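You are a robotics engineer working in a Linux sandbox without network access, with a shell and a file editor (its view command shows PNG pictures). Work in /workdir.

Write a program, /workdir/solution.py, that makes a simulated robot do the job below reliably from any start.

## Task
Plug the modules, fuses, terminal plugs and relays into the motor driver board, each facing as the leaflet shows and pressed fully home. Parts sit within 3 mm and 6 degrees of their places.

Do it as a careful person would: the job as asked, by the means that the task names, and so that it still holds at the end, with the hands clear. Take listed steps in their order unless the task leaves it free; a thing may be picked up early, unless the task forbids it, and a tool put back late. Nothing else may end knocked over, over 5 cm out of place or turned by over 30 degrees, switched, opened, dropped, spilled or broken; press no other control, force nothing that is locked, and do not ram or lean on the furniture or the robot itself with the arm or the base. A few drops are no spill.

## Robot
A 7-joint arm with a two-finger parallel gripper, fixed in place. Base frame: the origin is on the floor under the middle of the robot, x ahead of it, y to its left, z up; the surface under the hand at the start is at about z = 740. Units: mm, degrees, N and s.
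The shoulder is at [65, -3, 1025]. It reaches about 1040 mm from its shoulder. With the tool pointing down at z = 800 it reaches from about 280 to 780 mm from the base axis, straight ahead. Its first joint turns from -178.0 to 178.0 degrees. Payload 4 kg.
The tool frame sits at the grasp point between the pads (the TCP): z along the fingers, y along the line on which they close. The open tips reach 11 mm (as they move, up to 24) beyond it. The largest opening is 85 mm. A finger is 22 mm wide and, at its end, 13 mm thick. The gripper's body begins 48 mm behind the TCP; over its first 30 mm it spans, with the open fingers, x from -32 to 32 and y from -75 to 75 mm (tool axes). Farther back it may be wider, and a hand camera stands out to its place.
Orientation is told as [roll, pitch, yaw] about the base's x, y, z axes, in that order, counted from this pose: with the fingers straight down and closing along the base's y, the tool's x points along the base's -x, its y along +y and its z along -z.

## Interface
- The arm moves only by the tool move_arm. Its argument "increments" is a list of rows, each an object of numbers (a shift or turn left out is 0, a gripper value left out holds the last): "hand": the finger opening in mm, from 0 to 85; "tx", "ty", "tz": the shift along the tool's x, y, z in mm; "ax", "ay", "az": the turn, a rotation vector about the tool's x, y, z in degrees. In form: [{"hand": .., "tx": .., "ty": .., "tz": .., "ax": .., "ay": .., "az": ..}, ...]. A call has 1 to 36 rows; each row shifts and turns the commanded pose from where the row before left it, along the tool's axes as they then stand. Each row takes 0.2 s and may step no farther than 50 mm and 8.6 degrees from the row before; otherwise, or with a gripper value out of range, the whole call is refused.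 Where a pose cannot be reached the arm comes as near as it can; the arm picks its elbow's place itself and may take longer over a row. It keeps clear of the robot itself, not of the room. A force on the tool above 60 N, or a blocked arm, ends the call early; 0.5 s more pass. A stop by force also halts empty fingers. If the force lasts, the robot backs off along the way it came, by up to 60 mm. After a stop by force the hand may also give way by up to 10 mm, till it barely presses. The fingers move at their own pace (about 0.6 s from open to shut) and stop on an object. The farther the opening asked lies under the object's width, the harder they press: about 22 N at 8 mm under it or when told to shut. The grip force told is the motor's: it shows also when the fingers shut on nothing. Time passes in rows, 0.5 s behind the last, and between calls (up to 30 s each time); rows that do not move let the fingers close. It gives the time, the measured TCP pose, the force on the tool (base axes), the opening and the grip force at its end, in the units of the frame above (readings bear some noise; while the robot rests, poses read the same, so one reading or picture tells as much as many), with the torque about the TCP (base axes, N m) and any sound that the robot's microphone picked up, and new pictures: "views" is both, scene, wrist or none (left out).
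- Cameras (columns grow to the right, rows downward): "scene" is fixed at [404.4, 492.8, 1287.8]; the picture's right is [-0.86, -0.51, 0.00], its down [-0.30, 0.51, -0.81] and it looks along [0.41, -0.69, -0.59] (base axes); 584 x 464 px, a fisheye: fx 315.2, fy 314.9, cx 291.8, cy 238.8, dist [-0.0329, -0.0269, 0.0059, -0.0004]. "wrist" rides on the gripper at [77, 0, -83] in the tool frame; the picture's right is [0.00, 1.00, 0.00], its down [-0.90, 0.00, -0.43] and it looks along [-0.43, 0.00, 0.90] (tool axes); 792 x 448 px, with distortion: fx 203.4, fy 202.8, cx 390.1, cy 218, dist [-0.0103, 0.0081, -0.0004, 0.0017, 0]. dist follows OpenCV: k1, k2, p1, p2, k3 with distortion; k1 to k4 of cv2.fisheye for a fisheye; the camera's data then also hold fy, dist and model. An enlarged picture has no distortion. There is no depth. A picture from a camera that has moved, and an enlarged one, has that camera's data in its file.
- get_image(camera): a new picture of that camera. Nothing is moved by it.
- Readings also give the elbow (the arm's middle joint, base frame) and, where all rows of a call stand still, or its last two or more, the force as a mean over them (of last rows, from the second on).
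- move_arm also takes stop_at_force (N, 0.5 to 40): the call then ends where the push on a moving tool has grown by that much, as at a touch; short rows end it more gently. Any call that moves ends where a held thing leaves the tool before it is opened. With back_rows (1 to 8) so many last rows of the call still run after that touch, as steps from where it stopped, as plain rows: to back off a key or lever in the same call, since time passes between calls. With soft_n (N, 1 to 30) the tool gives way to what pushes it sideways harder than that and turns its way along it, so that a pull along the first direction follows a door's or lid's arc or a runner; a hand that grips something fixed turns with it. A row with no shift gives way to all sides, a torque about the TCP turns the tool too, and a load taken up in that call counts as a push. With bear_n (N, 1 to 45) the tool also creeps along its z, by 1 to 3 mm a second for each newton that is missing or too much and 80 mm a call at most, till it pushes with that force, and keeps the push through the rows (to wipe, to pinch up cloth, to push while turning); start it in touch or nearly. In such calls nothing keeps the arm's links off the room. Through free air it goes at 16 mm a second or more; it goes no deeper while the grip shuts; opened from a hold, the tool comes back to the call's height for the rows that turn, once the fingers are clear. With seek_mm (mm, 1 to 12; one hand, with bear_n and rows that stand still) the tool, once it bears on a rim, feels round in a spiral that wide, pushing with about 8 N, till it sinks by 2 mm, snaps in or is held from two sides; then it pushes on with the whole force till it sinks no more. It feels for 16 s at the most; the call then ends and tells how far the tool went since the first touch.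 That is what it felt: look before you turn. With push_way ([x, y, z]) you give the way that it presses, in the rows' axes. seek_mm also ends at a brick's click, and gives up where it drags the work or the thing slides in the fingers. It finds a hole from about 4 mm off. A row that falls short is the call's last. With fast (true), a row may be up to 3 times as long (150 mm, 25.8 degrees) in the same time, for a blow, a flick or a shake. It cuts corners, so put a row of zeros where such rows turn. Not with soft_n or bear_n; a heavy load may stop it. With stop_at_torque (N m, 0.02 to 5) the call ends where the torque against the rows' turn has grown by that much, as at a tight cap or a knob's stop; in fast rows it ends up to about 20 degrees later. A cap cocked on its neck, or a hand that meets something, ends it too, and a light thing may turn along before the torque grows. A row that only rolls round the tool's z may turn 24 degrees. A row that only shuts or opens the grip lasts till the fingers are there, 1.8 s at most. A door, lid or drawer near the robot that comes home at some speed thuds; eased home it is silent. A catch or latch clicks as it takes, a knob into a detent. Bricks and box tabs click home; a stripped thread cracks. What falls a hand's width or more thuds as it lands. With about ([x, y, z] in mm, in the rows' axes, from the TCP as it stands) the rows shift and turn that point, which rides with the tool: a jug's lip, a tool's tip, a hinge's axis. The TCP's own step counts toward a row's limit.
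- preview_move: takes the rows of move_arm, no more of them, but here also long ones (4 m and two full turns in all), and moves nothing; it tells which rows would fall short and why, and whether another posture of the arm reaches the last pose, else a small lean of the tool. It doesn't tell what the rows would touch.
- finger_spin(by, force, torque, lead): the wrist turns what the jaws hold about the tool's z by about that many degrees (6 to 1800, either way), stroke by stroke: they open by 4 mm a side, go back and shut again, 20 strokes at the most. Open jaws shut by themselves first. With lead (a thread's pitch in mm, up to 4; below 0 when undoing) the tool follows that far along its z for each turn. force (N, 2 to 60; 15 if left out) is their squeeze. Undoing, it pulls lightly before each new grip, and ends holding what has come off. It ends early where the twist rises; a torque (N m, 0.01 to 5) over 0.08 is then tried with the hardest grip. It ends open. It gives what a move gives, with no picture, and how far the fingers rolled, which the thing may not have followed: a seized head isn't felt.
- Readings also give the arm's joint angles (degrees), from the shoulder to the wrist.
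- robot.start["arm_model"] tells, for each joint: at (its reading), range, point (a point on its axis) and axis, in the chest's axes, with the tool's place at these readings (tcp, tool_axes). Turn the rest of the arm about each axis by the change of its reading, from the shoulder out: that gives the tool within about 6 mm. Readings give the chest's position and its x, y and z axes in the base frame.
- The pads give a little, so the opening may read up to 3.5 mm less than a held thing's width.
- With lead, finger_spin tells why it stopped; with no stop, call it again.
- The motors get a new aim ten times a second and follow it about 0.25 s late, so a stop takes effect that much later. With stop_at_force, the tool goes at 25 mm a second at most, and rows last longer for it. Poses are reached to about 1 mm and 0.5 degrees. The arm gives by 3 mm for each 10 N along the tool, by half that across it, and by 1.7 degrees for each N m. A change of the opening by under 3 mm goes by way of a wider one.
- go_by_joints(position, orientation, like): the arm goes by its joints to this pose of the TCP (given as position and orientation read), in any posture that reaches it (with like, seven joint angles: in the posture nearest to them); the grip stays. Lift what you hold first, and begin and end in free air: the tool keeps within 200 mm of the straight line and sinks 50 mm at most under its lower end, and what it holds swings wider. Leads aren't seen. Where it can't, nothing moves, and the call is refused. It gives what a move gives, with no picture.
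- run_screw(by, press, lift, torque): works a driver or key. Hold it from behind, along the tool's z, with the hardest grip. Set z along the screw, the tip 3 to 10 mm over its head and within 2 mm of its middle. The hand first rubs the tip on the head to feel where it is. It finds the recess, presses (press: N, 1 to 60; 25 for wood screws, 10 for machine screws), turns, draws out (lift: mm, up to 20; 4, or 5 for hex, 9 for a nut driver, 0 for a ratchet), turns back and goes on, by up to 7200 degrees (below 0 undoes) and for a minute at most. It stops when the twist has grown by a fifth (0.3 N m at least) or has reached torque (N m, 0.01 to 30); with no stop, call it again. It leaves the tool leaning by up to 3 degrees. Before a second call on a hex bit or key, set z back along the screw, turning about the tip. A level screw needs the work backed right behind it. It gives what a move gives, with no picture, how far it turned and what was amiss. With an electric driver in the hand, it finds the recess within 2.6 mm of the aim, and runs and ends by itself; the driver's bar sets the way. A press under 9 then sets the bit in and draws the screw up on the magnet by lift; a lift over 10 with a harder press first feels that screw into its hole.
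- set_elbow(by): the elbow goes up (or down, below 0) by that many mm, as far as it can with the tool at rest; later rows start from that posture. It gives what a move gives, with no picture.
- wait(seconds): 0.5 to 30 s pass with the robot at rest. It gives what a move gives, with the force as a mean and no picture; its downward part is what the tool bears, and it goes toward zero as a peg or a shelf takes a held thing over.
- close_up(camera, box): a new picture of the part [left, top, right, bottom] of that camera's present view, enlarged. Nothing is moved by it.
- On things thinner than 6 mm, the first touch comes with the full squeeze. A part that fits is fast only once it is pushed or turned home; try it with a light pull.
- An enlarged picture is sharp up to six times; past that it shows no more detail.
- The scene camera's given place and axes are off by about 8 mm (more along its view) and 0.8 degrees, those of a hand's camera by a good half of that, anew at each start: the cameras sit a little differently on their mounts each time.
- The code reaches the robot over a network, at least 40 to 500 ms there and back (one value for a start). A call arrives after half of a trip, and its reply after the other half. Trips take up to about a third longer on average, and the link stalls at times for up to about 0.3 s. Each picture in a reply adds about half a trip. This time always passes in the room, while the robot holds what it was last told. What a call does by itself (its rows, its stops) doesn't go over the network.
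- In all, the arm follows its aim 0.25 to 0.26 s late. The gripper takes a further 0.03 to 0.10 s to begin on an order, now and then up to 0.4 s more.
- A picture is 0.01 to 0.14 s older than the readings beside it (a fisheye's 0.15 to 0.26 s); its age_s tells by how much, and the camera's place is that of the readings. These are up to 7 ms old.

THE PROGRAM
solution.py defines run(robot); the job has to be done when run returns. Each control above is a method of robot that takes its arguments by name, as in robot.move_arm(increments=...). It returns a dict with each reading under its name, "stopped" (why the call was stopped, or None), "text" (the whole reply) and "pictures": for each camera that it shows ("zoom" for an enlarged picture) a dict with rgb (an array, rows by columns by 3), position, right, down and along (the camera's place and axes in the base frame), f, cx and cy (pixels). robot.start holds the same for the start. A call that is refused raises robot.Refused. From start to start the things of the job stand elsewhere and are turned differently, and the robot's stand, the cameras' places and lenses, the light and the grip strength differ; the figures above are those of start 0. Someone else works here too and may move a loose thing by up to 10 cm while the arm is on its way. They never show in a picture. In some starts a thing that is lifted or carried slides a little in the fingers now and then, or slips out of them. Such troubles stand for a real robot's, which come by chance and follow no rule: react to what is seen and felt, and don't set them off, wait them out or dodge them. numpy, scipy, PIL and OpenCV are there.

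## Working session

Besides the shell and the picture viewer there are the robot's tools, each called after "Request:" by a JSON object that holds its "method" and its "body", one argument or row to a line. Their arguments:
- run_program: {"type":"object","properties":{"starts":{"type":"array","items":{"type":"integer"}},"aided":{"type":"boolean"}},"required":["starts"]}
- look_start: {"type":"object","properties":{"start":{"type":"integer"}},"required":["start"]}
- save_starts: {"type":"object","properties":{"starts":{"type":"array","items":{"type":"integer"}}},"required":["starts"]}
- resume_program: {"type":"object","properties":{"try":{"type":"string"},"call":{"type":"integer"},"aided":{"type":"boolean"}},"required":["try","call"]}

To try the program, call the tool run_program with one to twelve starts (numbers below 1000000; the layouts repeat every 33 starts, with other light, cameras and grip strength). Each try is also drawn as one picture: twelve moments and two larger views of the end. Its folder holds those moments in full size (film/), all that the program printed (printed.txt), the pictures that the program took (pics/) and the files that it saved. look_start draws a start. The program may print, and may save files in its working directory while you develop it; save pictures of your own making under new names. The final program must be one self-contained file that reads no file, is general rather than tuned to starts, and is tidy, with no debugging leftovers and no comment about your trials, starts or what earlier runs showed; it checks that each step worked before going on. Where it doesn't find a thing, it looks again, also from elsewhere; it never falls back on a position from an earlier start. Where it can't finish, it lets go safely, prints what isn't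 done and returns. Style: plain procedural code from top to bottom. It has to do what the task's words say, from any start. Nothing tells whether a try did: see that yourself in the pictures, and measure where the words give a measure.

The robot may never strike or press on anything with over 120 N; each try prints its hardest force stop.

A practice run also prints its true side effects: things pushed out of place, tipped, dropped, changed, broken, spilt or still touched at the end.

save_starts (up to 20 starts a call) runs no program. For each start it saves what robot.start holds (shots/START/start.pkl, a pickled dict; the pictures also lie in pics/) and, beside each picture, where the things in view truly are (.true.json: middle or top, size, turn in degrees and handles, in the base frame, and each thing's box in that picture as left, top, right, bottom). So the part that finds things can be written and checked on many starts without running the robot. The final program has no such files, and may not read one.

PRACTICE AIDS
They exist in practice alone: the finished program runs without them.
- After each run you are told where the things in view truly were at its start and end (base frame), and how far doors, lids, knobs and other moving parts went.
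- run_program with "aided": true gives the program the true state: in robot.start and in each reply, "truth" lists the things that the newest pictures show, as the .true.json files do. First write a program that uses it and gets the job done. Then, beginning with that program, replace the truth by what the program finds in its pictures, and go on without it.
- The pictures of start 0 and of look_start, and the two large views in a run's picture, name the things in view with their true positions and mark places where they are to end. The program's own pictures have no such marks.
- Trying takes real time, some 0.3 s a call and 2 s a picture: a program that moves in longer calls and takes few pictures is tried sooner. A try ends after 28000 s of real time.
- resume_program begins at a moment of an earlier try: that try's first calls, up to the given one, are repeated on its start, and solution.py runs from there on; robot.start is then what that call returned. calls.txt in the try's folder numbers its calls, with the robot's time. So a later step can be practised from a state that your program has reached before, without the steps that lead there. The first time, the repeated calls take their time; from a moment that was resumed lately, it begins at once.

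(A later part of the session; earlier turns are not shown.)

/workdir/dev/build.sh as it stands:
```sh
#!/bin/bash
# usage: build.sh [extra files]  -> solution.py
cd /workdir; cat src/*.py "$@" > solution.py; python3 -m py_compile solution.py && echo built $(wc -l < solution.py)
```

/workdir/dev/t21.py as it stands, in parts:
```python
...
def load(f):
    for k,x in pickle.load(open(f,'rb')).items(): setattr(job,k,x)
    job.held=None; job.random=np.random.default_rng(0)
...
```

```bash
cd /workdir && sed -n 60,260p src/10_models.py; grep -n "def free_spots" -A32 src/*.py
```

```text
    boxes = np.array([piece[0] for piece in pieces], float)
    return SimpleNamespace(
        boxes=boxes,
        colours=np.array([COLOUR[piece[1]] for piece in pieces]),
        radii=np.array([np.nan if piece[2] is None else piece[2] for piece in pieces]),
        middle=(boxes[:, 0].min(0) + boxes[:, 1].max(0)) / 2)


def part_kind(sign, socket, grips, others, pieces, symmetric=False, press=None):
    """A kind of part. Its origin is where it meets the socket's top, its axes are the board's.

    Its sign is a colour and about how much of it shows from afar. The fingers may close on the
    `grips` boxes; with the `others` they make up its solid shape. `press` is the opening with
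    which the fingertips press it home and the height at which they meet it.
    """
    kind = model(pieces)
    (kind.colour, kind.area), kind.socket, kind.symmetric = sign, socket, symmetric
    kind.grips = np.array(grips, float)
    kind.solid = np.array(grips + others, float)
    kind.hull = corners(kind.solid).reshape(-1, 3)
    kind.pin_length = -kind.solid[:, 0, 2].min()
    kind.press = press or (0, kind.solid[:, 1, 2].max())
    return kind


def headers(count, spacing, height):
    """The solid pin rows and the visible pieces of a module's two pin headers."""
    rows = [box(0, y, count * 2.54 - 1.9, 0.64, -6, 0) for y in (-spacing, spacing)]
    pieces = [(box(0, y, count * 2.54, 2.5, 0, height), "black", 0) for y in (-spacing, spacing)]
    pieces += [(box((i - (count - 1) / 2) * 2.54, y, 0.64, 0.64, -6, 0), "gold", None)
               for y in (-spacing, spacing) for i in range(count)]
    return rows, pieces


def processor():
    rows, pieces = headers(15, 7.62, 2.4)
    pieces += [(box(0, 0, 45, 18, 2.4, 3.8), "white", 0),
               (box(19, 0, 8.9, 7.7, 3.8, 7.75), "grey", 0.4),
               (box(-17.5, 0, 5.6, 7.2, 3.8, 6.4), "black", 0.3),
               (box(-8, 0, 3.3, 5.7, 3.8, 5.9), "red", 0.3),
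               (box(3, 0, 7.5, 2.5, 3.8, 4.8), "black", None),
               (box(3, 0, 2.5, 7.5, 3.8, 4.8), "black", None),
               (box(3, 0, 5, 5, 3.8, 4.8), "black", None)]
    others = [box(0, 0, 38.1, 18, 0, 1.3), box(19, 0, 7, 7.7, 4, 7.8), box(-13, 0, 14, 7, 4, 6.3)]
    return part_kind(("white", 730), "processor", [box(0, 0, 45, 18, 1.3, 4)], rows + others,
                     pieces, press=(10, 3.8))


DIGITS = np.array([(x, 0, 11.55) for x in (-18.6, -6.87, 4.87, 16.6)])
DOT = np.array([5.55, -6.7, 0])  # from the middle of a digit; only the dots show the facing


def display():
    rows, pieces = headers(6, 7.62, 3)
    body = box(0, 0, 49.9, 18.9, 3, 11.5)
    pieces.append((body, "black", 0))
    for x in DIGITS[:, 0]:
        pieces += [(box(x, y, 5, 1.3, 11.5, 11.55), "white", 0) for y in (-6.6, 0, 6.6)]
        pieces += [(box(x + dx, y, 1.3, 5, 11.5, 11.55), "white", 0)
                   for dx in (-3.3, 3.3) for y in (-3.3, 3.3)]
        pieces.append((box(x + DOT[0], DOT[1], 1.6, 1.6, 11.5, 11.55), "white", None))
    foot = box(0, 0, 15.2, 17.7, 0, 3)
    return part_kind(("black", 600), "display", [body], rows + [foot], pieces)


def driver():
    rows, pieces = headers(8, 6.35, 2.4)
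    heat_sink = box(2.5, 0, 11.5, 9.5, 4, 16.3)
    pieces += [(box(0, 0, 20.3, 15.35, 2.4, 4), "purple", 0), (heat_sink, "purple", 0),
               (box(-7, 0, 3.3, 3.3, 4, 5.4), "white", None)]
    return part_kind(("purple", 330), "driver", [heat_sink, box(0, 0, 20.3, 15.35, 0, 4)], rows,
                     pieces)


def fuse(colour):
    pieces = [(box(0, 0, 18.35, 3.85, 0, 10.2), colour, 0.4),
              (box(0, 0, 18.95, 5.1, 10.2, 12.3), colour, 0.4)]
    pieces += [(box(x, 0, 5.1, 0.8, -6.4, 0), "steel", 0) for x in (-4.65, 4.65)]
    return part_kind((colour, 265), "fuse", [box(0, 0, 18.7, 4, 0, 12.3)],
                     [box(0, 0, 18.7, 5.1, 10.2, 12.3), box(0, 0, 14.4, 0.8, -6.5, 0)],
                     pieces, symmetric=True)


def plug(ways, socket):
    body = box(0, -2.05, ways * 5.06, 13.9, 0, 11.95)
    shank = box(0, 0, ways * 5.08 - 0.85, 6.55, -8, 0)
    pieces = [(body, "green", 0.7), (shank, "green", 0.2)]
    for x in (np.arange(ways) - (ways - 1) / 2) * 5.08:
        pieces += [(box(x, -9, 3.2, 0.2, 3, 8), "black", 0),
                   (box(x, -0.8, 2.5, 2.5, 11.95, 12.2), "steel", None)]
    return part_kind(("green", 113 * ways), socket, [body], [shank], pieces)


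def relay():
    pieces = [(box(0, 0, 21.35, 27.75, 3.55, 34.9), "orange", 0.9),
              (box(0, 0, 21.25, 27.7, 0, 3.55), "black", 0),
              (box(0, 9, 18.1, 6.8, 34.9, 34.92), "white", 0)]
    pieces += [(box(x, y, 3.9, 0.8, -7, 0), "steel", 0)
               for x, y in ((-5.6, -8), (0, -8), (5.6, -8), (-2.8, 8), (2.8, 8))]
    return part_kind(("orange", 800), "relay", [box(0, 0, 21.5, 27.8, 0, 35)],
                     [box(0, -8, 15, 0.8, -7, 0), box(0, 8, 9.5, 0.8, -7, 0)], pieces)


KINDS = {
    "processor module": processor(), "display module": display(), "stepper driver": driver(),
    "grey fuse": fuse("grey"), "brown fuse": fuse("brown"), "red fuse": fuse("red"),
    "narrow plug": plug(2, "narrow"), "wide plug": plug(4, "wide"), "relay": relay(),
}

# The board's frame: origin in the middle of its top face, x along its print, y towards the relays.
# The places are in the order of the leaflet's steps.
PLACES = [
    ("PROCESSOR", "processor module", 55, -4), ("DISPLAY", "display module", 55, 56),
    ("DRIVER 1", "stepper driver", -105, -4), ("DRIVER 2", "stepper driver", -55, -4),
    ("DRIVER 3", "stepper driver", -5, -4),
    ("FUSE 2 A", "grey fuse", 115, 56), ("FUSE 5 A", "brown fuse", 115, -4),
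    ("FUSE 10 A", "red fuse", 115, -58),
    ("MOTOR 1", "wide plug", -105, -58), ("MOTOR 2", "wide plug", -55, -58),
    ("MOTOR 3", "wide plug", -5, -58), ("12 V IN", "narrow plug", 55, -58),
    ("RELAY 1", "relay", -105, 56), ("RELAY 2", "relay", -55, 56), ("RELAY 3", "relay", -5, 56),
]
NEEDED = Counter(name for _, name, _, _ in PLACES)
# Length, width and height of each socket, then length and width of the outline printed round it.
SOCKETS = {
    "processor": (42.55, 20.5, 8.5, 46.14, 24.14), "display": (20, 20.5, 8.5, 23.7, 24.13),
    "driver": (24.5, 18, 8.5, 28.16, 21.8), "fuse": (22, 8, 11, 25.56, 11.73),
    "wide": (24.5, 11.5, 11, 28.12, 15.3), "narrow": (14.5, 11.5, 11, 18.1, 15.3),
    "relay": (24, 30, 12, 27.67, 33.9),
}
# The empty holders on the two trays beside the board.
HOLDERS = [
    ("relay", -315, 55), ("driver", -270, 55), ("processor", -210, 55), ("driver", -315, 0),
    ("fuse", -270, 0), ("relay", -225, 0), ("fuse", -315, -55), ("wide", -270, -55),
    ("narrow", -225, -55), ("display", 235, 55), ("relay", 310, 55), ("driver", 220, 0),
    ("wide", 310, 0), ("wide", 220, -55), ("fuse", 285, -55),
]
BOARD_HEIGHT = 13.6
TABLE_GUESS = 740.0
TALLEST_PART = 45  # over the table; the hand travels above this, in case a part has been moved


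def fixture():
    """The board on its base plate with the trays beside it, lowest pieces first."""
    low, deck = -BOARD_HEIGHT, 4 - BOARD_HEIGHT
    pieces = [(box(-270, 0, 190, 170, low, deck), "tray", None),
              (box(265, 0, 160, 170, low, deck), "tray", None),
              (box(0, 0, 310, 192, low, deck), "plate", None),
              (box(0, 0, 280, 180, -1.6, 0), "board", None)]
    pieces += [(box(x, y, 7, 7, deck, deck + 0.5), "steel", None)
               for x in (-358.5, -181, 191, 338.5) for y in (-79, 79)]
    pieces += [(box(x, y, *SOCKETS[socket][:2], deck, deck + 10.2), "socket", None)
               for socket, x, y in HOLDERS]
    pieces += [(box(x, 22, 7, 7, 0, 6.5), "steel", None) for x in (-130, -80, -30)]
    for _, name, x, y in PLACES:
        length, width, height = SOCKETS[KINDS[name].socket][:3]
        colour = "green" if KINDS[name].colour == "green" else "socket"
        pieces.append((box(x, y, length, width, 0, height), colour, None))
    return model(pieces)


FIXTURE = fixture()

# The leaflet's frame: origin in the middle of its foot edge, y to its back.
LEAFLET_WIDTH, LEAFLET_LENGTH, LEAFLET_LEAN, LEAFLET_DEPTH = 420, 297, 27, 193

# The hand, in tool axes; the fingers come on top of these boxes.
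FINGER_WIDTH, FINGER_THICKNESS, FINGER_LENGTH = 22, 13, 38
TAPER = 5  # how much thinner a finger is at its very tip
HAND = np.array([
    box(0, 0, 26, 152, -96, -31), box(0, 0, 64, 88, -96, -48), box(0, 0, 80, 80, -340, -78),
    box(-41, 0, 28, 38, -120, -82), box(63, 0, 50, 34, -120, -80), box(93, 0, 10, 34, -112, -90),
    box(60, 0, 44, 90, -160, -130)], float)

# The arm: upper arm, forearm and wrist-to-TCP lengths, and the joint angles that it may take.
UPPER_ARM, FOREARM, WRIST = 420.8, 314.4, 309.5
JOINT_LIMITS = np.array([170, 120, 170, 141, 78, 113, 166])
src/50_find.py:290:def free_spots(near, but=None, taken=()):
src/50_find.py-291-    """Points on the table within easy reach, the roomiest and nearest first."""
src/50_find.py-292-    points = grid(400, 1000, 20) + [500, job.board[1, 3], job.table]
src/50_find.py-293-    radii = np.linalg.norm((points - job.shoulder)[:, :2], axis=1)
src/50_find.py-294-    points = points[(radii > 380) & (radii < 620)]
src/50_find.py-295-    bodies = surroundings(but)[1:]
src/50_find.py-296-    bodies += [(make_pose(position=point), np.array([box(0, 0, 50, 50, 0, 9)])) for point in taken]
src/50_find.py-297-    gaps = clearance(make_pose(position=points), np.array([box(0, 0, 1, 1, 0, 40)]), bodies, 90)
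src/50_find.py-298-    return points[np.argsort(np.linalg.norm(points - near, axis=1) - 12 * gaps)]
src/50_find.py-299-
src/50_find.py-300-
src/50_find.py-301-def feel_table(taken):
src/50_find.py-302-    """The table's height, from a light touch of the shut fingers away from the taken points."""
src/50_find.py-303-    for spot in free_spots(job.tool[:3, 3], taken=taken)[:40:15]:
src/50_find.py-304-        touch = make_pose(turn("z", bearing_of(spot) + 180) @ TOOL_DOWN, spot + tip_reach(0) * UP)
src/50_find.py-305-        travel(shifted(touch, 60 * UP), 0)
src/50_find.py-306-        touched = (feel(shifted(touch, 6 * UP), 3, stride=5)
src/50_find.py-307-                   or feel(shifted(touch, -6 * UP), 3, stride=0.7))
src/50_find.py-308-        height = job.tool[2, 3] - tip_reach(0)
src/50_find.py-309-        slide(shifted(touch, 60 * UP))
src/50_find.py-310-        if touched and abs(height - job.table) < 3:
src/50_find.py-311-            return height
src/50_find.py-312-    return job.table
src/50_find.py-313-
src/50_find.py-314-
src/50_find.py-315-def set_up():
src/50_find.py-316-    """Find the board and the leaflet and calibrate the camera; gives the views of the table."""
src/50_find.py-317-    for round_ in range(3):
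src/50_find.py-318-        job.table, job.mount_error = TABLE_GUESS, np.zeros(6)
src/50_find.py-319-        views = survey()
src/50_find.py-320-        if len(views) < 3:
src/50_find.py-321-            continue
src/50_find.py-322-        job.table_colour = commonest_colour(views)
```

```bash
cd /workdir && cat > dev/x_first.py <<'EOF'

_begin=begin
def begin(robot):
    _begin(robot)
_fill=fill
class Done(Exception): pass
def fill(spot,n):
    r=_fill(spot,n)
    raise RuntimeError('first only')
EOF
dev/build.sh dev/trace.py dev/x_first.py; python3 - <<'EOF'
import json,glob,numpy as np
for s in range(33):
    try: T=json.load(open(f'/workdir/shots/{s}/pics/000_scene.true.json'))['things']
    except Exception as e: print(s,'-'); continue
    print(s,[(t['name'][:14],[round(x) for x in t['centre']],round(t.get('tilt',0))) for t in T if t.get('tilt',0)>120 or ('proc' in t['name'])])
EOF
```

```text
built 2533
0 [('processor modu', [727, 256, 747], 0)]
1 [('processor modu', [392, 309, 747], 0)]
2 [('processor modu', [360, 110, 747], 0)]
3 [('processor modu', [680, 221, 747], 0)]
4 [('processor modu', [326, 431, 747], 0)]
5 [('processor modu', [692, 428, 747], 0)]
6 [('processor modu', [768, 394, 747], 0)]
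7 [('processor modu', [711, 380, 747], 0)]
8 [('processor modu', [479, 369, 747], 0)]
9 [('processor modu', [454, 358, 746], 178)]
10 [('display module', [679, -64, 749], 180), ('processor modu', [648, 347, 750], 9)]
11 [('processor modu', [443, 84, 747], 0)]
12 [('display module', [591, -301, 749], 180), ('processor modu', [395, 342, 747], 0)]
13 [('processor modu', [405, 5, 747], 0)]
14 [('processor modu', [477, 138, 747], 0)]
15 [('processor modu', [416, 292, 747], 0)]
16 [('display module', [682, -288, 749], 180), ('processor modu', [415, -143, 747], 0)]
17 [('display module', [730, -43, 749], 180), ('processor modu', [759, 336, 747], 0)]
18 [('processor modu', [534, 218, 747], 0)]
19 [('display module', [678, -448, 749], 180), ('processor modu', [772, 133, 747], 0)]
20 -
21 -
22 -
23 -
24 -
25 -
26 -
27 -
28 -
29 -
30 -
31 -
32 -
```

Request:
{"method": "run_program", "body": {
  "starts": [32,65],
  "aided": true
}}

```text
start 32: the program ran to its end; ended at 2105 s after 621 calls; force stops 0; side effects: none; picture: runs/040_start32/film.png
truly, at the start (base frame, mm): plug-in relay middle [644.0, 252.0, 765.0], turned 98.0 degrees; plug-in relay middle [406.0, 434.0, 761.0], turned 138.0 degrees; plug-in relay middle [744.0, -188.0, 761.0], turned 141.0 degrees; stepper driver middle [447.0, 148.0, 751.0], turned -142.0 degrees; stepper driver middle [645.0, 395.0, 755.0], turned 103.0 degrees; stepper driver middle [510.0, -154.0, 747.0], turned 93.0 degrees; wide terminal plug middle [465.0, 209.0, 750.0], turned 149.0 degrees; wide terminal plug middle [396.0, -31.0, 750.0], turned 11.0 degrees; wide terminal plug middle [611.0, -197.0, 754.0], turned 152.0 degrees; display module middle [771.0, -118.0, 749.0], turned 107.0 degrees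; processor module middle [727.0, 263.0, 746.0], turned -114.0 degrees; narrow terminal plug middle [470.0, 43.0, 750.0], turned -177.0 degrees; red blade fuse middle [739.0, 406.0, 742.0], turned -50.0 degrees; brown blade fuse middle [660.0, -320.0, 742.0], turned -56.0 degrees; grey blade fuse middle [722.0, 50.0, 744.0], turned -59.0 degrees; leaflet middle [917.0, 79.0, 873.0], turned -88.0 degrees
truly, at the end (base frame, mm): plug-in relay middle [643.0, 252.0, 765.0], turned 99.0 degrees; plug-in relay middle [406.0, 434.0, 761.0], turned 138.0 degrees; plug-in relay middle [744.0, -188.0, 761.0], turned 141.0 degrees; stepper driver middle [447.0, 148.0, 751.0], turned -142.0 degrees; stepper driver middle [645.0, 395.0, 755.0], turned 103.0 degrees; wide terminal plug middle [465.0, 209.0, 750.0], turned 149.0 degrees; display module middle [771.0, -118.0, 749.0], turned 107.0 degrees; processor module middle [650.0, 298.0, 750.0], turned 91.0 degrees; red blade fuse middle [739.0, 406.0, 742.0], turned -50.0 degrees; leaflet middle [917.0, 79.0, 873.0], turned -88.0 degrees
PROCESSOR: it slipped out of the fingers
CRASH

start 65: the program ran to its end; ended at 2188 s after 627 calls; force stops 0; side effects: none; picture: runs/040_start65/film.png
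truly, at the start (base frame, mm): plug-in relay middle [644.0, 252.0, 765.0], turned 98.0 degrees; plug-in relay middle [406.0, 434.0, 761.0], turned 138.0 degrees; plug-in relay middle [744.0, -188.0, 761.0], turned 141.0 degrees; stepper driver middle [447.0, 148.0, 751.0], turned -142.0 degrees; stepper driver middle [645.0, 395.0, 755.0], turned 103.0 degrees; stepper driver middle [510.0, -154.0, 747.0], turned 93.0 degrees; wide terminal plug middle [465.0, 209.0, 750.0], turned 149.0 degrees; wide terminal plug middle [396.0, -31.0, 750.0], turned 11.0 degrees; wide terminal plug middle [611.0, -197.0, 754.0], turned 152.0 degrees; display module middle [771.0, -118.0, 749.0], turned 107.0 degrees; processor module middle [727.0, 263.0, 746.0], turned -114.0 degrees; narrow terminal plug middle [470.0, 43.0, 750.0], turned -177.0 degrees; red blade fuse middle [739.0, 406.0, 742.0], turned -50.0 degrees; brown blade fuse middle [660.0, -320.0, 742.0], turned -56.0 degrees; grey blade fuse middle [722.0, 50.0, 744.0], turned -59.0 degrees
truly, at the end (base frame, mm): plug-in relay middle [644.0, 252.0, 765.0], turned 98.0 degrees; plug-in relay middle [406.0, 434.0, 761.0], turned 138.0 degrees; plug-in relay middle [744.0, -188.0, 761.0], turned 141.0 degrees; stepper driver middle [447.0, 148.0, 751.0], turned -142.0 degrees; stepper driver middle [645.0, 395.0, 755.0], turned 103.0 degrees; stepper driver middle [510.0, -154.0, 747.0], turned 93.0 degrees; wide terminal plug middle [465.0, 209.0, 750.0], turned 149.0 degrees; wide terminal plug middle [396.0, -31.0, 750.0], turned 11.0 degrees; wide terminal plug middle [611.0, -197.0, 754.0], turned 152.0 degrees; processor module middle [709.0, 253.0, 747.0], turned -109.0 degrees; narrow terminal plug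 middle [470.0, 43.0, 750.0], turned -177.0 degrees; red blade fuse middle [739.0, 406.0, 742.0], turned -50.0 degrees; leaflet middle [917.0, 79.0, 873.0], turned -88.0 degrees
CRASH
```

```bash
cd /workdir && for s in 32 65; do echo "#### $s"; sed -n '/=== PROC/,$p' runs/040_start$s/log.txt | grep -E "plan_|pushed|SETBACK|FOUND proc|put_aside|measure_grip|FAILED|HEARD" | cut -c1-210 | head -70; done
```

```text
#### 32
 299.7   plan_grip -> #1 NONE processor module [727.3 263.3 746.5] tilt 178 yaw -114
 299.7   plan_push -> #2 processor module [727.3 263.3 746.5] tilt 178 yaw -114 cost 2.5 PUSH [-0.5   0.87  0.  ] L28 lean 5 up [ 0.    0.08 -1.  ]
 343.3   pushed -> length 29.1 expect [712.72 288.41 750.28] yaw -150
 407.4   inspect -> FOUND processor module [711.2 278.8 746.7] tilt 178 yaw -107 lead 26 TRUE d[ 0.2 -0.2 -0.3] tilt +1 yaw +1
 407.4   plan_grip -> #3 NONE processor module [711.2 278.8 746.7] tilt 178 yaw -107
 407.4   plan_push -> #4 processor module [711.2 278.8 746.7] tilt 178 yaw -107 cost 2.7 PUSH [-0.  1.  0.] L28 lean 8 up [ 0.14 -0.   -0.99]
 451.4   pushed -> length 28.9 expect [711.12 307.72 746.28] yaw -90
 507.8   inspect -> FOUND processor module [707.2 302.7 747.5] tilt 169 yaw -88 lead 45 TRUE d[0.2 0.7 0.5] tilt -1 yaw +0
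 507.8   plan_grip -> #5 NONE processor module [707.2 302.7 747.5] tilt 169 yaw -88
 507.8   plan_push -> #6 processor module [707.2 302.7 747.5] tilt 169 yaw -88 cost 2.3 PUSH [-0.  1.  0.] L21 lean 1 up [-0.01 -0.02 -1.  ]
 550.0   pushed -> length 22.0 expect [707.18 324.7  748.09] yaw -90
 608.0   inspect -> FOUND processor module [708.3 324.5 747.5] tilt 172 yaw -91 lead 30 TRUE d[0.3 0.5 0.5] tilt -0 yaw -0
 608.0   plan_grip -> #7 NONE processor module [708.3 324.5 747.5] tilt 172 yaw -91
 608.0   plan_push -> #8 processor module [708.3 324.5 747.5] tilt 172 yaw -91 cost 2.6 PUSH [ 0. -1.  0.] L35 lean 14 up [-0.24  0.   -0.97]
 659.9   pushed -> length 34.5 expect [708.36 289.99 748.09] yaw -90
 670.2   inspect -> FOUND processor module [708.7 293.  746.9] tilt 172 yaw -90 lead 79 TRUE d[-0.3 -0.  -0.1] tilt +0 yaw +0
 670.2   plan_grip -> #9 NONE processor module [708.7 293.  746.9] tilt 172 yaw -90
 670.2   plan_push -> #10 processor module [708.7 293.  746.9] tilt 172 yaw -90 cost 2.7 PUSH [ 0. -1.  0.] L28 lean 8 up [ 0.12  0.09 -0.99]
 715.4   pushed -> length 28.9 expect [708.74 264.06 746.28] yaw -90
 773.7   inspect -> FOUND processor module [709.1 266.2 747.4] tilt 172 yaw -89 lead 56 TRUE d[0.1 0.2 0.4] tilt -0 yaw +0
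 773.7   plan_grip -> #11 NONE processor module [709.1 266.2 747.4] tilt 172 yaw -89
 773.7   plan_push -> #12 processor module [709.1 266.2 747.4] tilt 172 yaw -89 cost 3.5 PUSH [0.5  0.87 0.  ] L42 lean 1 up [ 0.    0.02 -1.  ]
 823.9   pushed -> length 42.1 expect [730.12 302.71 746.28] yaw -120
 884.5   inspect -> FOUND processor module [731.  292.5 746.7] tilt 178 yaw -111 lead 73 TRUE d[-0.   0.5  0.7] tilt -0 yaw -0
 884.5   plan_grip -> #13 NONE processor module [731.  292.5 746.7] tilt 178 yaw -111
 884.5   plan_push -> #14 processor module [731.  292.5 746.7] tilt 178 yaw -111 cost 2.6 PUSH [-0.71 -0.71  0.  ] L28 lean 14 up [ 0.24  0.   -0.97]
 931.8   pushed -> length 28.3 expect [711.02 272.49 750.49] yaw -135
 997.4   inspect -> FOUND processor module [711.9 275.7 746.8] tilt 178 yaw -110 lead 33 TRUE d[-0.1  0.7 -0.2] tilt +1 yaw +0
 997.4   plan_grip -> #15 NONE processor module [711.9 275.7 746.8] tilt 178 yaw -110
 997.4   plan_push -> #16 processor module [711.9 275.7 746.8] tilt 178 yaw -110 cost 2.6 PUSH [ 0. -1.  0.] L21 lean 7 up [-0.11  0.   -0.99]
1039.5   pushed -> length 21.2 expect [711.93 254.51 746.28] yaw -90
1050.0   inspect -> FOUND processor module [715.1 259.  744.8] tilt 177 yaw -99 lead 93 TRUE d[ 1.1 -0.  -1.2] tilt -1 yaw +0
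1326.2    inspect -> FOUND processor module [713.9 259.1 746.4] tilt 178 yaw -99 lead 69 TRUE d[-0.1  0.1  0.4] tilt -0 yaw -0
1363.3   plan_grip -> #17 NONE processor module [713.9 259.1 746.4] tilt 178 yaw -99
1363.3   plan_push -> #18 processor module [713.9 259.1 746.4] tilt 178 yaw -99 cost 2.7 PUSH [-0.  1.  0.] L35 lean 6 up [ 0.09  0.06 -0.99]
1403.3   pushed -> length 35.9 expect [713.85 294.99 746.28] yaw -90
1462.5   inspect -> FOUND processor module [710.4 289.9 746.4] tilt 178 yaw -87 lead 37 TRUE d[ 0.4 -0.1  0.4] tilt -0 yaw -0
1462.5   plan_grip -> #19 NONE processor module [710.4 289.9 746.4] tilt 178 yaw -87
1462.5   plan_push -> #20 processor module [710.4 289.9 746.4] tilt 178 yaw -87 cost 2.6 PUSH [-0.  1.  0.] L28 lean 1 up [ 0.   -0.02 -1.  ]
1505.5   pushed -> length 28.0 expect [710.35 317.88 746.28] yaw -90
1565.8   inspect -> FOUND processor module [709.6 318.3 746.4] tilt 178 yaw -88 lead 50 TRUE d[-0.4  0.3  0.4] tilt -0 yaw -0
1565.8   plan_grip -> #21 NONE processor module [709.6 318.3 746.4] tilt 178 yaw -88
1565.8   plan_push -> #22 processor module [709.6 318.3 746.4] tilt 178 yaw -88 cost 2.8 PUSH [ 0. -1.  0.] L42 lean 12 up [-0.21  0.   -0.98]
1616.9   pushed -> length 40.9 expect [709.65 277.36 746.28] yaw -90
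1676.7   inspect -> FOUND processor module [710.5 280.2 747.1] tilt 178 yaw -90 lead 43 TRUE d[0.5 0.2 1.1] tilt -0 yaw +0
1676.7   plan_grip -> #23 NONE processor module [710.5 280.2 747.1] tilt 178 yaw -90
1676.7   plan_push -> #24 processor module [710.5 280.2 747.1] tilt 178 yaw -90 cost 2.2 PUSH [-0.  1.  0.] L42 lean 2 up [ 0.    0.04 -1.  ]
1722.8   pushed -> length 42.1 expect [710.43 322.29 746.28] yaw -90
1768.9   inspect -> FOUND processor module [710.2 322.1 746.5] tilt 178 yaw -90 lead 35 TRUE d[0.2 1.1 0.5] tilt -0 yaw +0
1768.9   plan_grip -> #25 NONE processor module [710.2 322.1 746.5] tilt 178 yaw -90
1768.9   plan_push -> #26 processor module [710.2 322.1 746.5] tilt 178 yaw -90 cost 3.8 PUSH [ 0. -1.  0.] L70 lean 18 up [ 0.01 -0.31 -0.95]
1816.7   pushed -> length 70.2 expect [710.29 251.89 749.99] yaw -90
1825.8   inspect -> FOUND processor module [709.7 256.3 747.7] tilt 176 yaw 90 lead 75 TRUE d[0.7 0.3 1.7] tilt -2 yaw -180
1825.8   plan_grip -> #27 NONE processor module [709.7 256.3 747.7] tilt 176 yaw 90
1825.8   plan_push -> #28 processor module [709.7 256.3 747.7] tilt 176 yaw 90 cost 2.5 PUSH [-0.26  0.97  0.  ] L28 lean 10 up [ 0.18 -0.   -0.98]
1869.0   pushed -> length 27.0 expect [702.69 282.4  750.28] yaw 105
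1918.2   inspect -> FOUND processor module [706.3 273.8 747.9] tilt 143 yaw -85 lead 47 TRUE d[ 0.3 -0.2 -0.1] tilt -0 yaw +0
1918.2   plan_grip -> #29 processor module [706.3 273.8 747.9] tilt 143 yaw -85 cost 19.4 ASIDE w45 o54 lean 8/135 tried 6
1950.2    measure_grip -> processor module v136 agree 0.77 match 1.1 lead 30 r[ 1.  0. -0.] t[ 0.4 -0.1  0.8] open 44.8  TRUE d[ 0.2 -0.4 -0.5] tilt -1 yaw -0
1955.4     note -> HEARD None STOPPED stopped in row 9: the held thing left the tool; the commanded pose is now the measured one F [-0.3, 0.1, 0.2] open 34.9
1955.4    travel SETBACK it slipped out of the fingers short 0
2007.2     inspect -> FOUND processor module [649.4 301.7 751. ] tilt 177 yaw -91 lead 19 TRUE d[ 0.4 -0.3  1. ] tilt -1 yaw -180
2007.2   plan_grip -> #30 NONE processor module [649.4 301.7 751. ] tilt 177 yaw -91
2007.2   plan_push -> #31 processor module [649.4 301.7 751. ] tilt 177 yaw -91 cost 5.4 PUSH [ 0.26 -0.97  0.  ] L7 lean 22 up [-0.   -0.37 -0.93]
2048.1   pushed -> length 7.6 expect [651.42 294.37 760.19] yaw -75
2104.5   inspect -> FOUND processor module [650.9 298.6 750.3] tilt 178 yaw 91 lead 1 TRUE d[0.9 0.6 0.3] tilt -0 yaw -0
2104.5  fill -> FAILED
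#### 65
 315.2   plan_grip -> #1 NONE processor module [727.  262.9 746.4] tilt 178 yaw -114
 315.2   plan_push -> #2 processor module [727.  262.9 746.4] tilt 178 yaw -114 cost 2.2 PUSH [0. 1. 0.] L35 lean 0 up [ 0.  0. -1.]
 361.3   pushed -> length 35.0 expect [726.97 297.92 746.31] yaw -90
 388.9   inspect -> FOUND processor module [717.8 292.5 746.3] tilt 178 yaw -90 lead 96 TRUE d[-0.2 -0.5  0.3] tilt -0 yaw -0
 388.9   plan_grip -> #3 NONE processor module [717.8 292.5 746.3] tilt 178 yaw -90
 388.9   plan_push -> #4 processor module [717.8 292.5 746.3] tilt 178 yaw -90 cost 2.4 PUSH [0. 1. 0.] L42 lean 3 up [ 0.04 -0.   -1.  ]
 434.3   pushed -> length 42.2 expect [717.77 334.75 746.31] yaw -90
 492.3   inspect -> FOUND processor module [716.7 330.8 746.3] tilt 178 yaw -88 lead 8 TRUE d[-0.3 -0.2  0.3] tilt -0 yaw +0
 492.3   plan_grip -> #5 NONE processor module [716.7 330.8 746.3] tilt 178 yaw -88
 492.3   plan_push -> #6 processor module [716.7 330.8 746.3] tilt 178 yaw -88 cost 2.8 PUSH [-0. -1.  0.] L42 lean 12 up [-0.16 -0.13 -0.98]
 536.0   pushed -> length 42.9 expect [716.69 287.86 746.31] yaw -90
 596.9   inspect -> FOUND processor module [716.9 290.1 746.4] tilt 178 yaw -90 lead 17 TRUE d[-0.1  0.1  0.4] tilt -0 yaw +0
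 596.9   plan_grip -> #7 NONE processor module [716.9 290.1 746.4] tilt 178 yaw -90
 596.9   plan_push -> #8 processor module [716.9 290.1 746.4] tilt 178 yaw -90 cost 2.3 PUSH [0. 1. 0.] L42 lean 1 up [ 0.01 -0.   -1.  ]
 642.5   pushed -> length 42.7 expect [716.85 332.76 746.31] yaw -90
 697.3   inspect -> FOUND processor module [717.1 331.8 746.3] tilt 178 yaw -90 lead 56 TRUE d[ 0.1 -0.2  0.3] tilt -0 yaw +0
 697.3   plan_grip -> #9 NONE processor module [717.1 331.8 746.3] tilt 178 yaw -90
 697.3   plan_push -> #10 processor module [717.1 331.8 746.3] tilt 178 yaw -90 cost 2.8 PUSH [-0. -1.  0.] L42 lean 13 up [-0.22  0.   -0.98]
 749.4   pushed -> length 41.5 expect [717.12 290.32 746.31] yaw -90
 804.2   inspect -> FOUND processor module [719.1 294.5 746.3] tilt 178 yaw -85 lead 18 TRUE d[ 0.1 -0.5  0.3] tilt -0 yaw -0
 804.2   plan_grip -> #11 NONE processor module [719.1 294.5 746.3] tilt 178 yaw -85
 804.2   plan_push -> #12 processor module [719.1 294.5 746.3] tilt 178 yaw -85 cost 2.8 PUSH [-0.26 -0.97  0.  ] L28 lean 12 up [ 0.07  0.2  -0.98]
 848.3   pushed -> length 28.6 expect [711.7  266.85 746.31] yaw -105
 907.6   inspect -> FOUND processor module [709.9 269.8 746.3] tilt 178 yaw -92 lead 36 TRUE d[-0.1 -0.2  0.3] tilt -0 yaw +0
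 907.6   plan_grip -> #13 NONE processor module [709.9 269.8 746.3] tilt 178 yaw -92
 907.6   plan_push -> #14 processor module [709.9 269.8 746.3] tilt 178 yaw -92 cost 4.0 PUSH [-0. -1.  0.] L14 lean 25 up [ 0.42  0.01 -0.91]
 954.4   pushed -> length 13.3 expect [709.87 256.46 746.31] yaw -90
1013.7   inspect -> FOUND processor module [710.5 259.8 746. ] tilt 178 yaw -89 lead 46 TRUE d[ 0.5 -0.2  0. ] tilt -0 yaw -0
1013.7   plan_grip -> #15 NONE processor module [710.5 259.8 746. ] tilt 178 yaw -89
1013.7   plan_push -> #16 processor module [710.5 259.8 746. ] tilt 178 yaw -89 cost 5.1 PUSH [-0.26  0.97  0.  ] L7 lean 18 up [-0.15  0.26 -0.95]
1055.5   pushed -> length 6.3 expect [708.91 265.89 748.12] yaw -75
1118.4   inspect -> FOUND processor module [709.3 263.4 746.3] tilt 178 yaw -90 lead 37 TRUE d[ 0.3 -0.6  0.3] tilt -0 yaw +0
1372.5    inspect -> FOUND processor module [709.3 263.6 746.3] tilt 178 yaw -90 lead 10 TRUE d[ 0.3 -0.4  0.3] tilt -0 yaw +0
1411.8   plan_grip -> #17 NONE processor module [709.3 263.6 746.3] tilt 178 yaw -90
1411.8   plan_push -> #18 processor module [709.3 263.6 746.3] tilt 178 yaw -90 cost 3.1 PUSH [0. 1. 0.] L35 lean 6 up [ 0.11 -0.   -0.99]
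1442.2   pushed -> length 34.9 expect [709.27 298.53 746.31] yaw -90
1497.5   inspect -> FOUND processor module [709.2 295.4 746.3] tilt 178 yaw -89 lead 26 TRUE d[ 0.2 -0.6  0.3] tilt -0 yaw -0
1497.5   plan_grip -> #19 NONE processor module [709.2 295.4 746.3] tilt 178 yaw -89
1497.5   plan_push -> #20 processor module [709.2 295.4 746.3] tilt 178 yaw -89 cost 2.6 PUSH [-0. -1.  0.] L35 lean 6 up [-0.  -0.1 -1. ]
1541.5   pushed -> length 35.3 expect [709.23 260.12 746.31] yaw -90
1603.2   inspect -> FOUND processor module [709.6 262.2 746.3] tilt 178 yaw -90 lead 35 TRUE d[ 0.6 -0.8  0.3] tilt -0 yaw +0
1603.2   plan_grip -> #21 NONE processor module [709.6 262.2 746.3] tilt 178 yaw -90
1603.2   plan_push -> #22 processor module [709.6 262.2 746.3] tilt 178 yaw -90 cost 3.9 PUSH [0. 1. 0.] L42 lean 19 up [-0.31 -0.13 -0.94]
1650.4   pushed -> length 42.6 expect [709.64 304.81 746.31] yaw -90
1707.2   inspect -> FOUND processor module [709.3 301.7 746.3] tilt 178 yaw -89 lead 45 TRUE d[ 0.3 -0.3  0.3] tilt -0 yaw -0
1707.2   plan_grip -> #23 NONE processor module [709.3 301.7 746.3] tilt 178 yaw -89
1707.2   plan_push -> #24 processor module [709.3 301.7 746.3] tilt 178 yaw -89 cost 2.7 PUSH [-0. -1.  0.] L42 lean 9 up [ 0.    0.15 -0.99]
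1752.3   pushed -> length 41.7 expect [709.35 259.99 746.31] yaw -90
1804.5   inspect -> FOUND processor module [709.4 262.4 746.3] tilt 178 yaw -90 lead 60 TRUE d[ 0.4 -0.6  0.3] tilt -0 yaw +0
1804.5   plan_grip -> #25 NONE processor module [709.4 262.4 746.3] tilt 178 yaw -90
1804.5   plan_push -> #26 processor module [709.4 262.4 746.3] tilt 178 yaw -90 cost 6.1 PUSH [0. 1. 0.] L42 lean 30 up [ 0.34  0.36 -0.87]
1850.7   pushed -> length 15.3 expect [709.4  277.72 746.31] yaw -90
1897.5   inspect -> FOUND processor module [709.9 273.9 746.4] tilt 178 yaw -90 lead 30 TRUE d[-0.1 -0.1  0.4] tilt -0 yaw -1
1897.5   plan_grip -> #27 NONE processor module [709.9 273.9 746.4] tilt 178 yaw -90
1897.5   plan_push -> #28 processor module [709.9 273.9 746.4] tilt 178 yaw -90 cost 3.9 PUSH [ 0.26 -0.97  0.  ] L28 lean 17 up [ 0.06 -0.29 -0.95]
1945.1   pushed -> length 28.0 expect [717.11 246.78 746.31] yaw -75
1995.4   inspect -> FOUND processor module [708.7 258.4 746.5] tilt 176 yaw -107 lead 68 TRUE d[-0.3 -0.6 -0.5] tilt +0 yaw -0
1995.4   plan_grip -> #29 NONE processor module [708.7 258.4 746.5] tilt 176 yaw -107
1995.4   plan_push -> #30 processor module [708.7 258.4 746.5] tilt 176 yaw -107 cost 4.2 PUSH [-0.71  0.71  0.  ] L7 lean 3 up [-0.06  0.   -1.  ]
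2042.1   pushed -> length 7.6 expect [703.27 263.8  750.31] yaw -135
2096.2   inspect -> FOUND processor module [707.  260.1 746.8] tilt 176 yaw 65 lead 2 TRUE d[ 0.   0.1 -0.2] tilt -0 yaw +180
2096.2   plan_grip -> #31 NONE processor module [707.  260.1 746.8] tilt 176 yaw 65
2096.2   plan_push -> #32 processor module [707.  260.1 746.8] tilt 176 yaw 65 cost 2.3 PUSH [-0. -1.  0.] L28 lean 5 up [ 0.09 -0.   -1.  ]
2138.7   pushed -> length 11.1 expect [707.   248.95 750.31] yaw 90
2187.9   inspect -> FOUND processor module [709.6 253.  746.5] tilt 177 yaw -109 lead 84 TRUE d[ 0.6 -0.  -0.5] tilt -0 yaw +0
2187.9  fill -> FAILED
```

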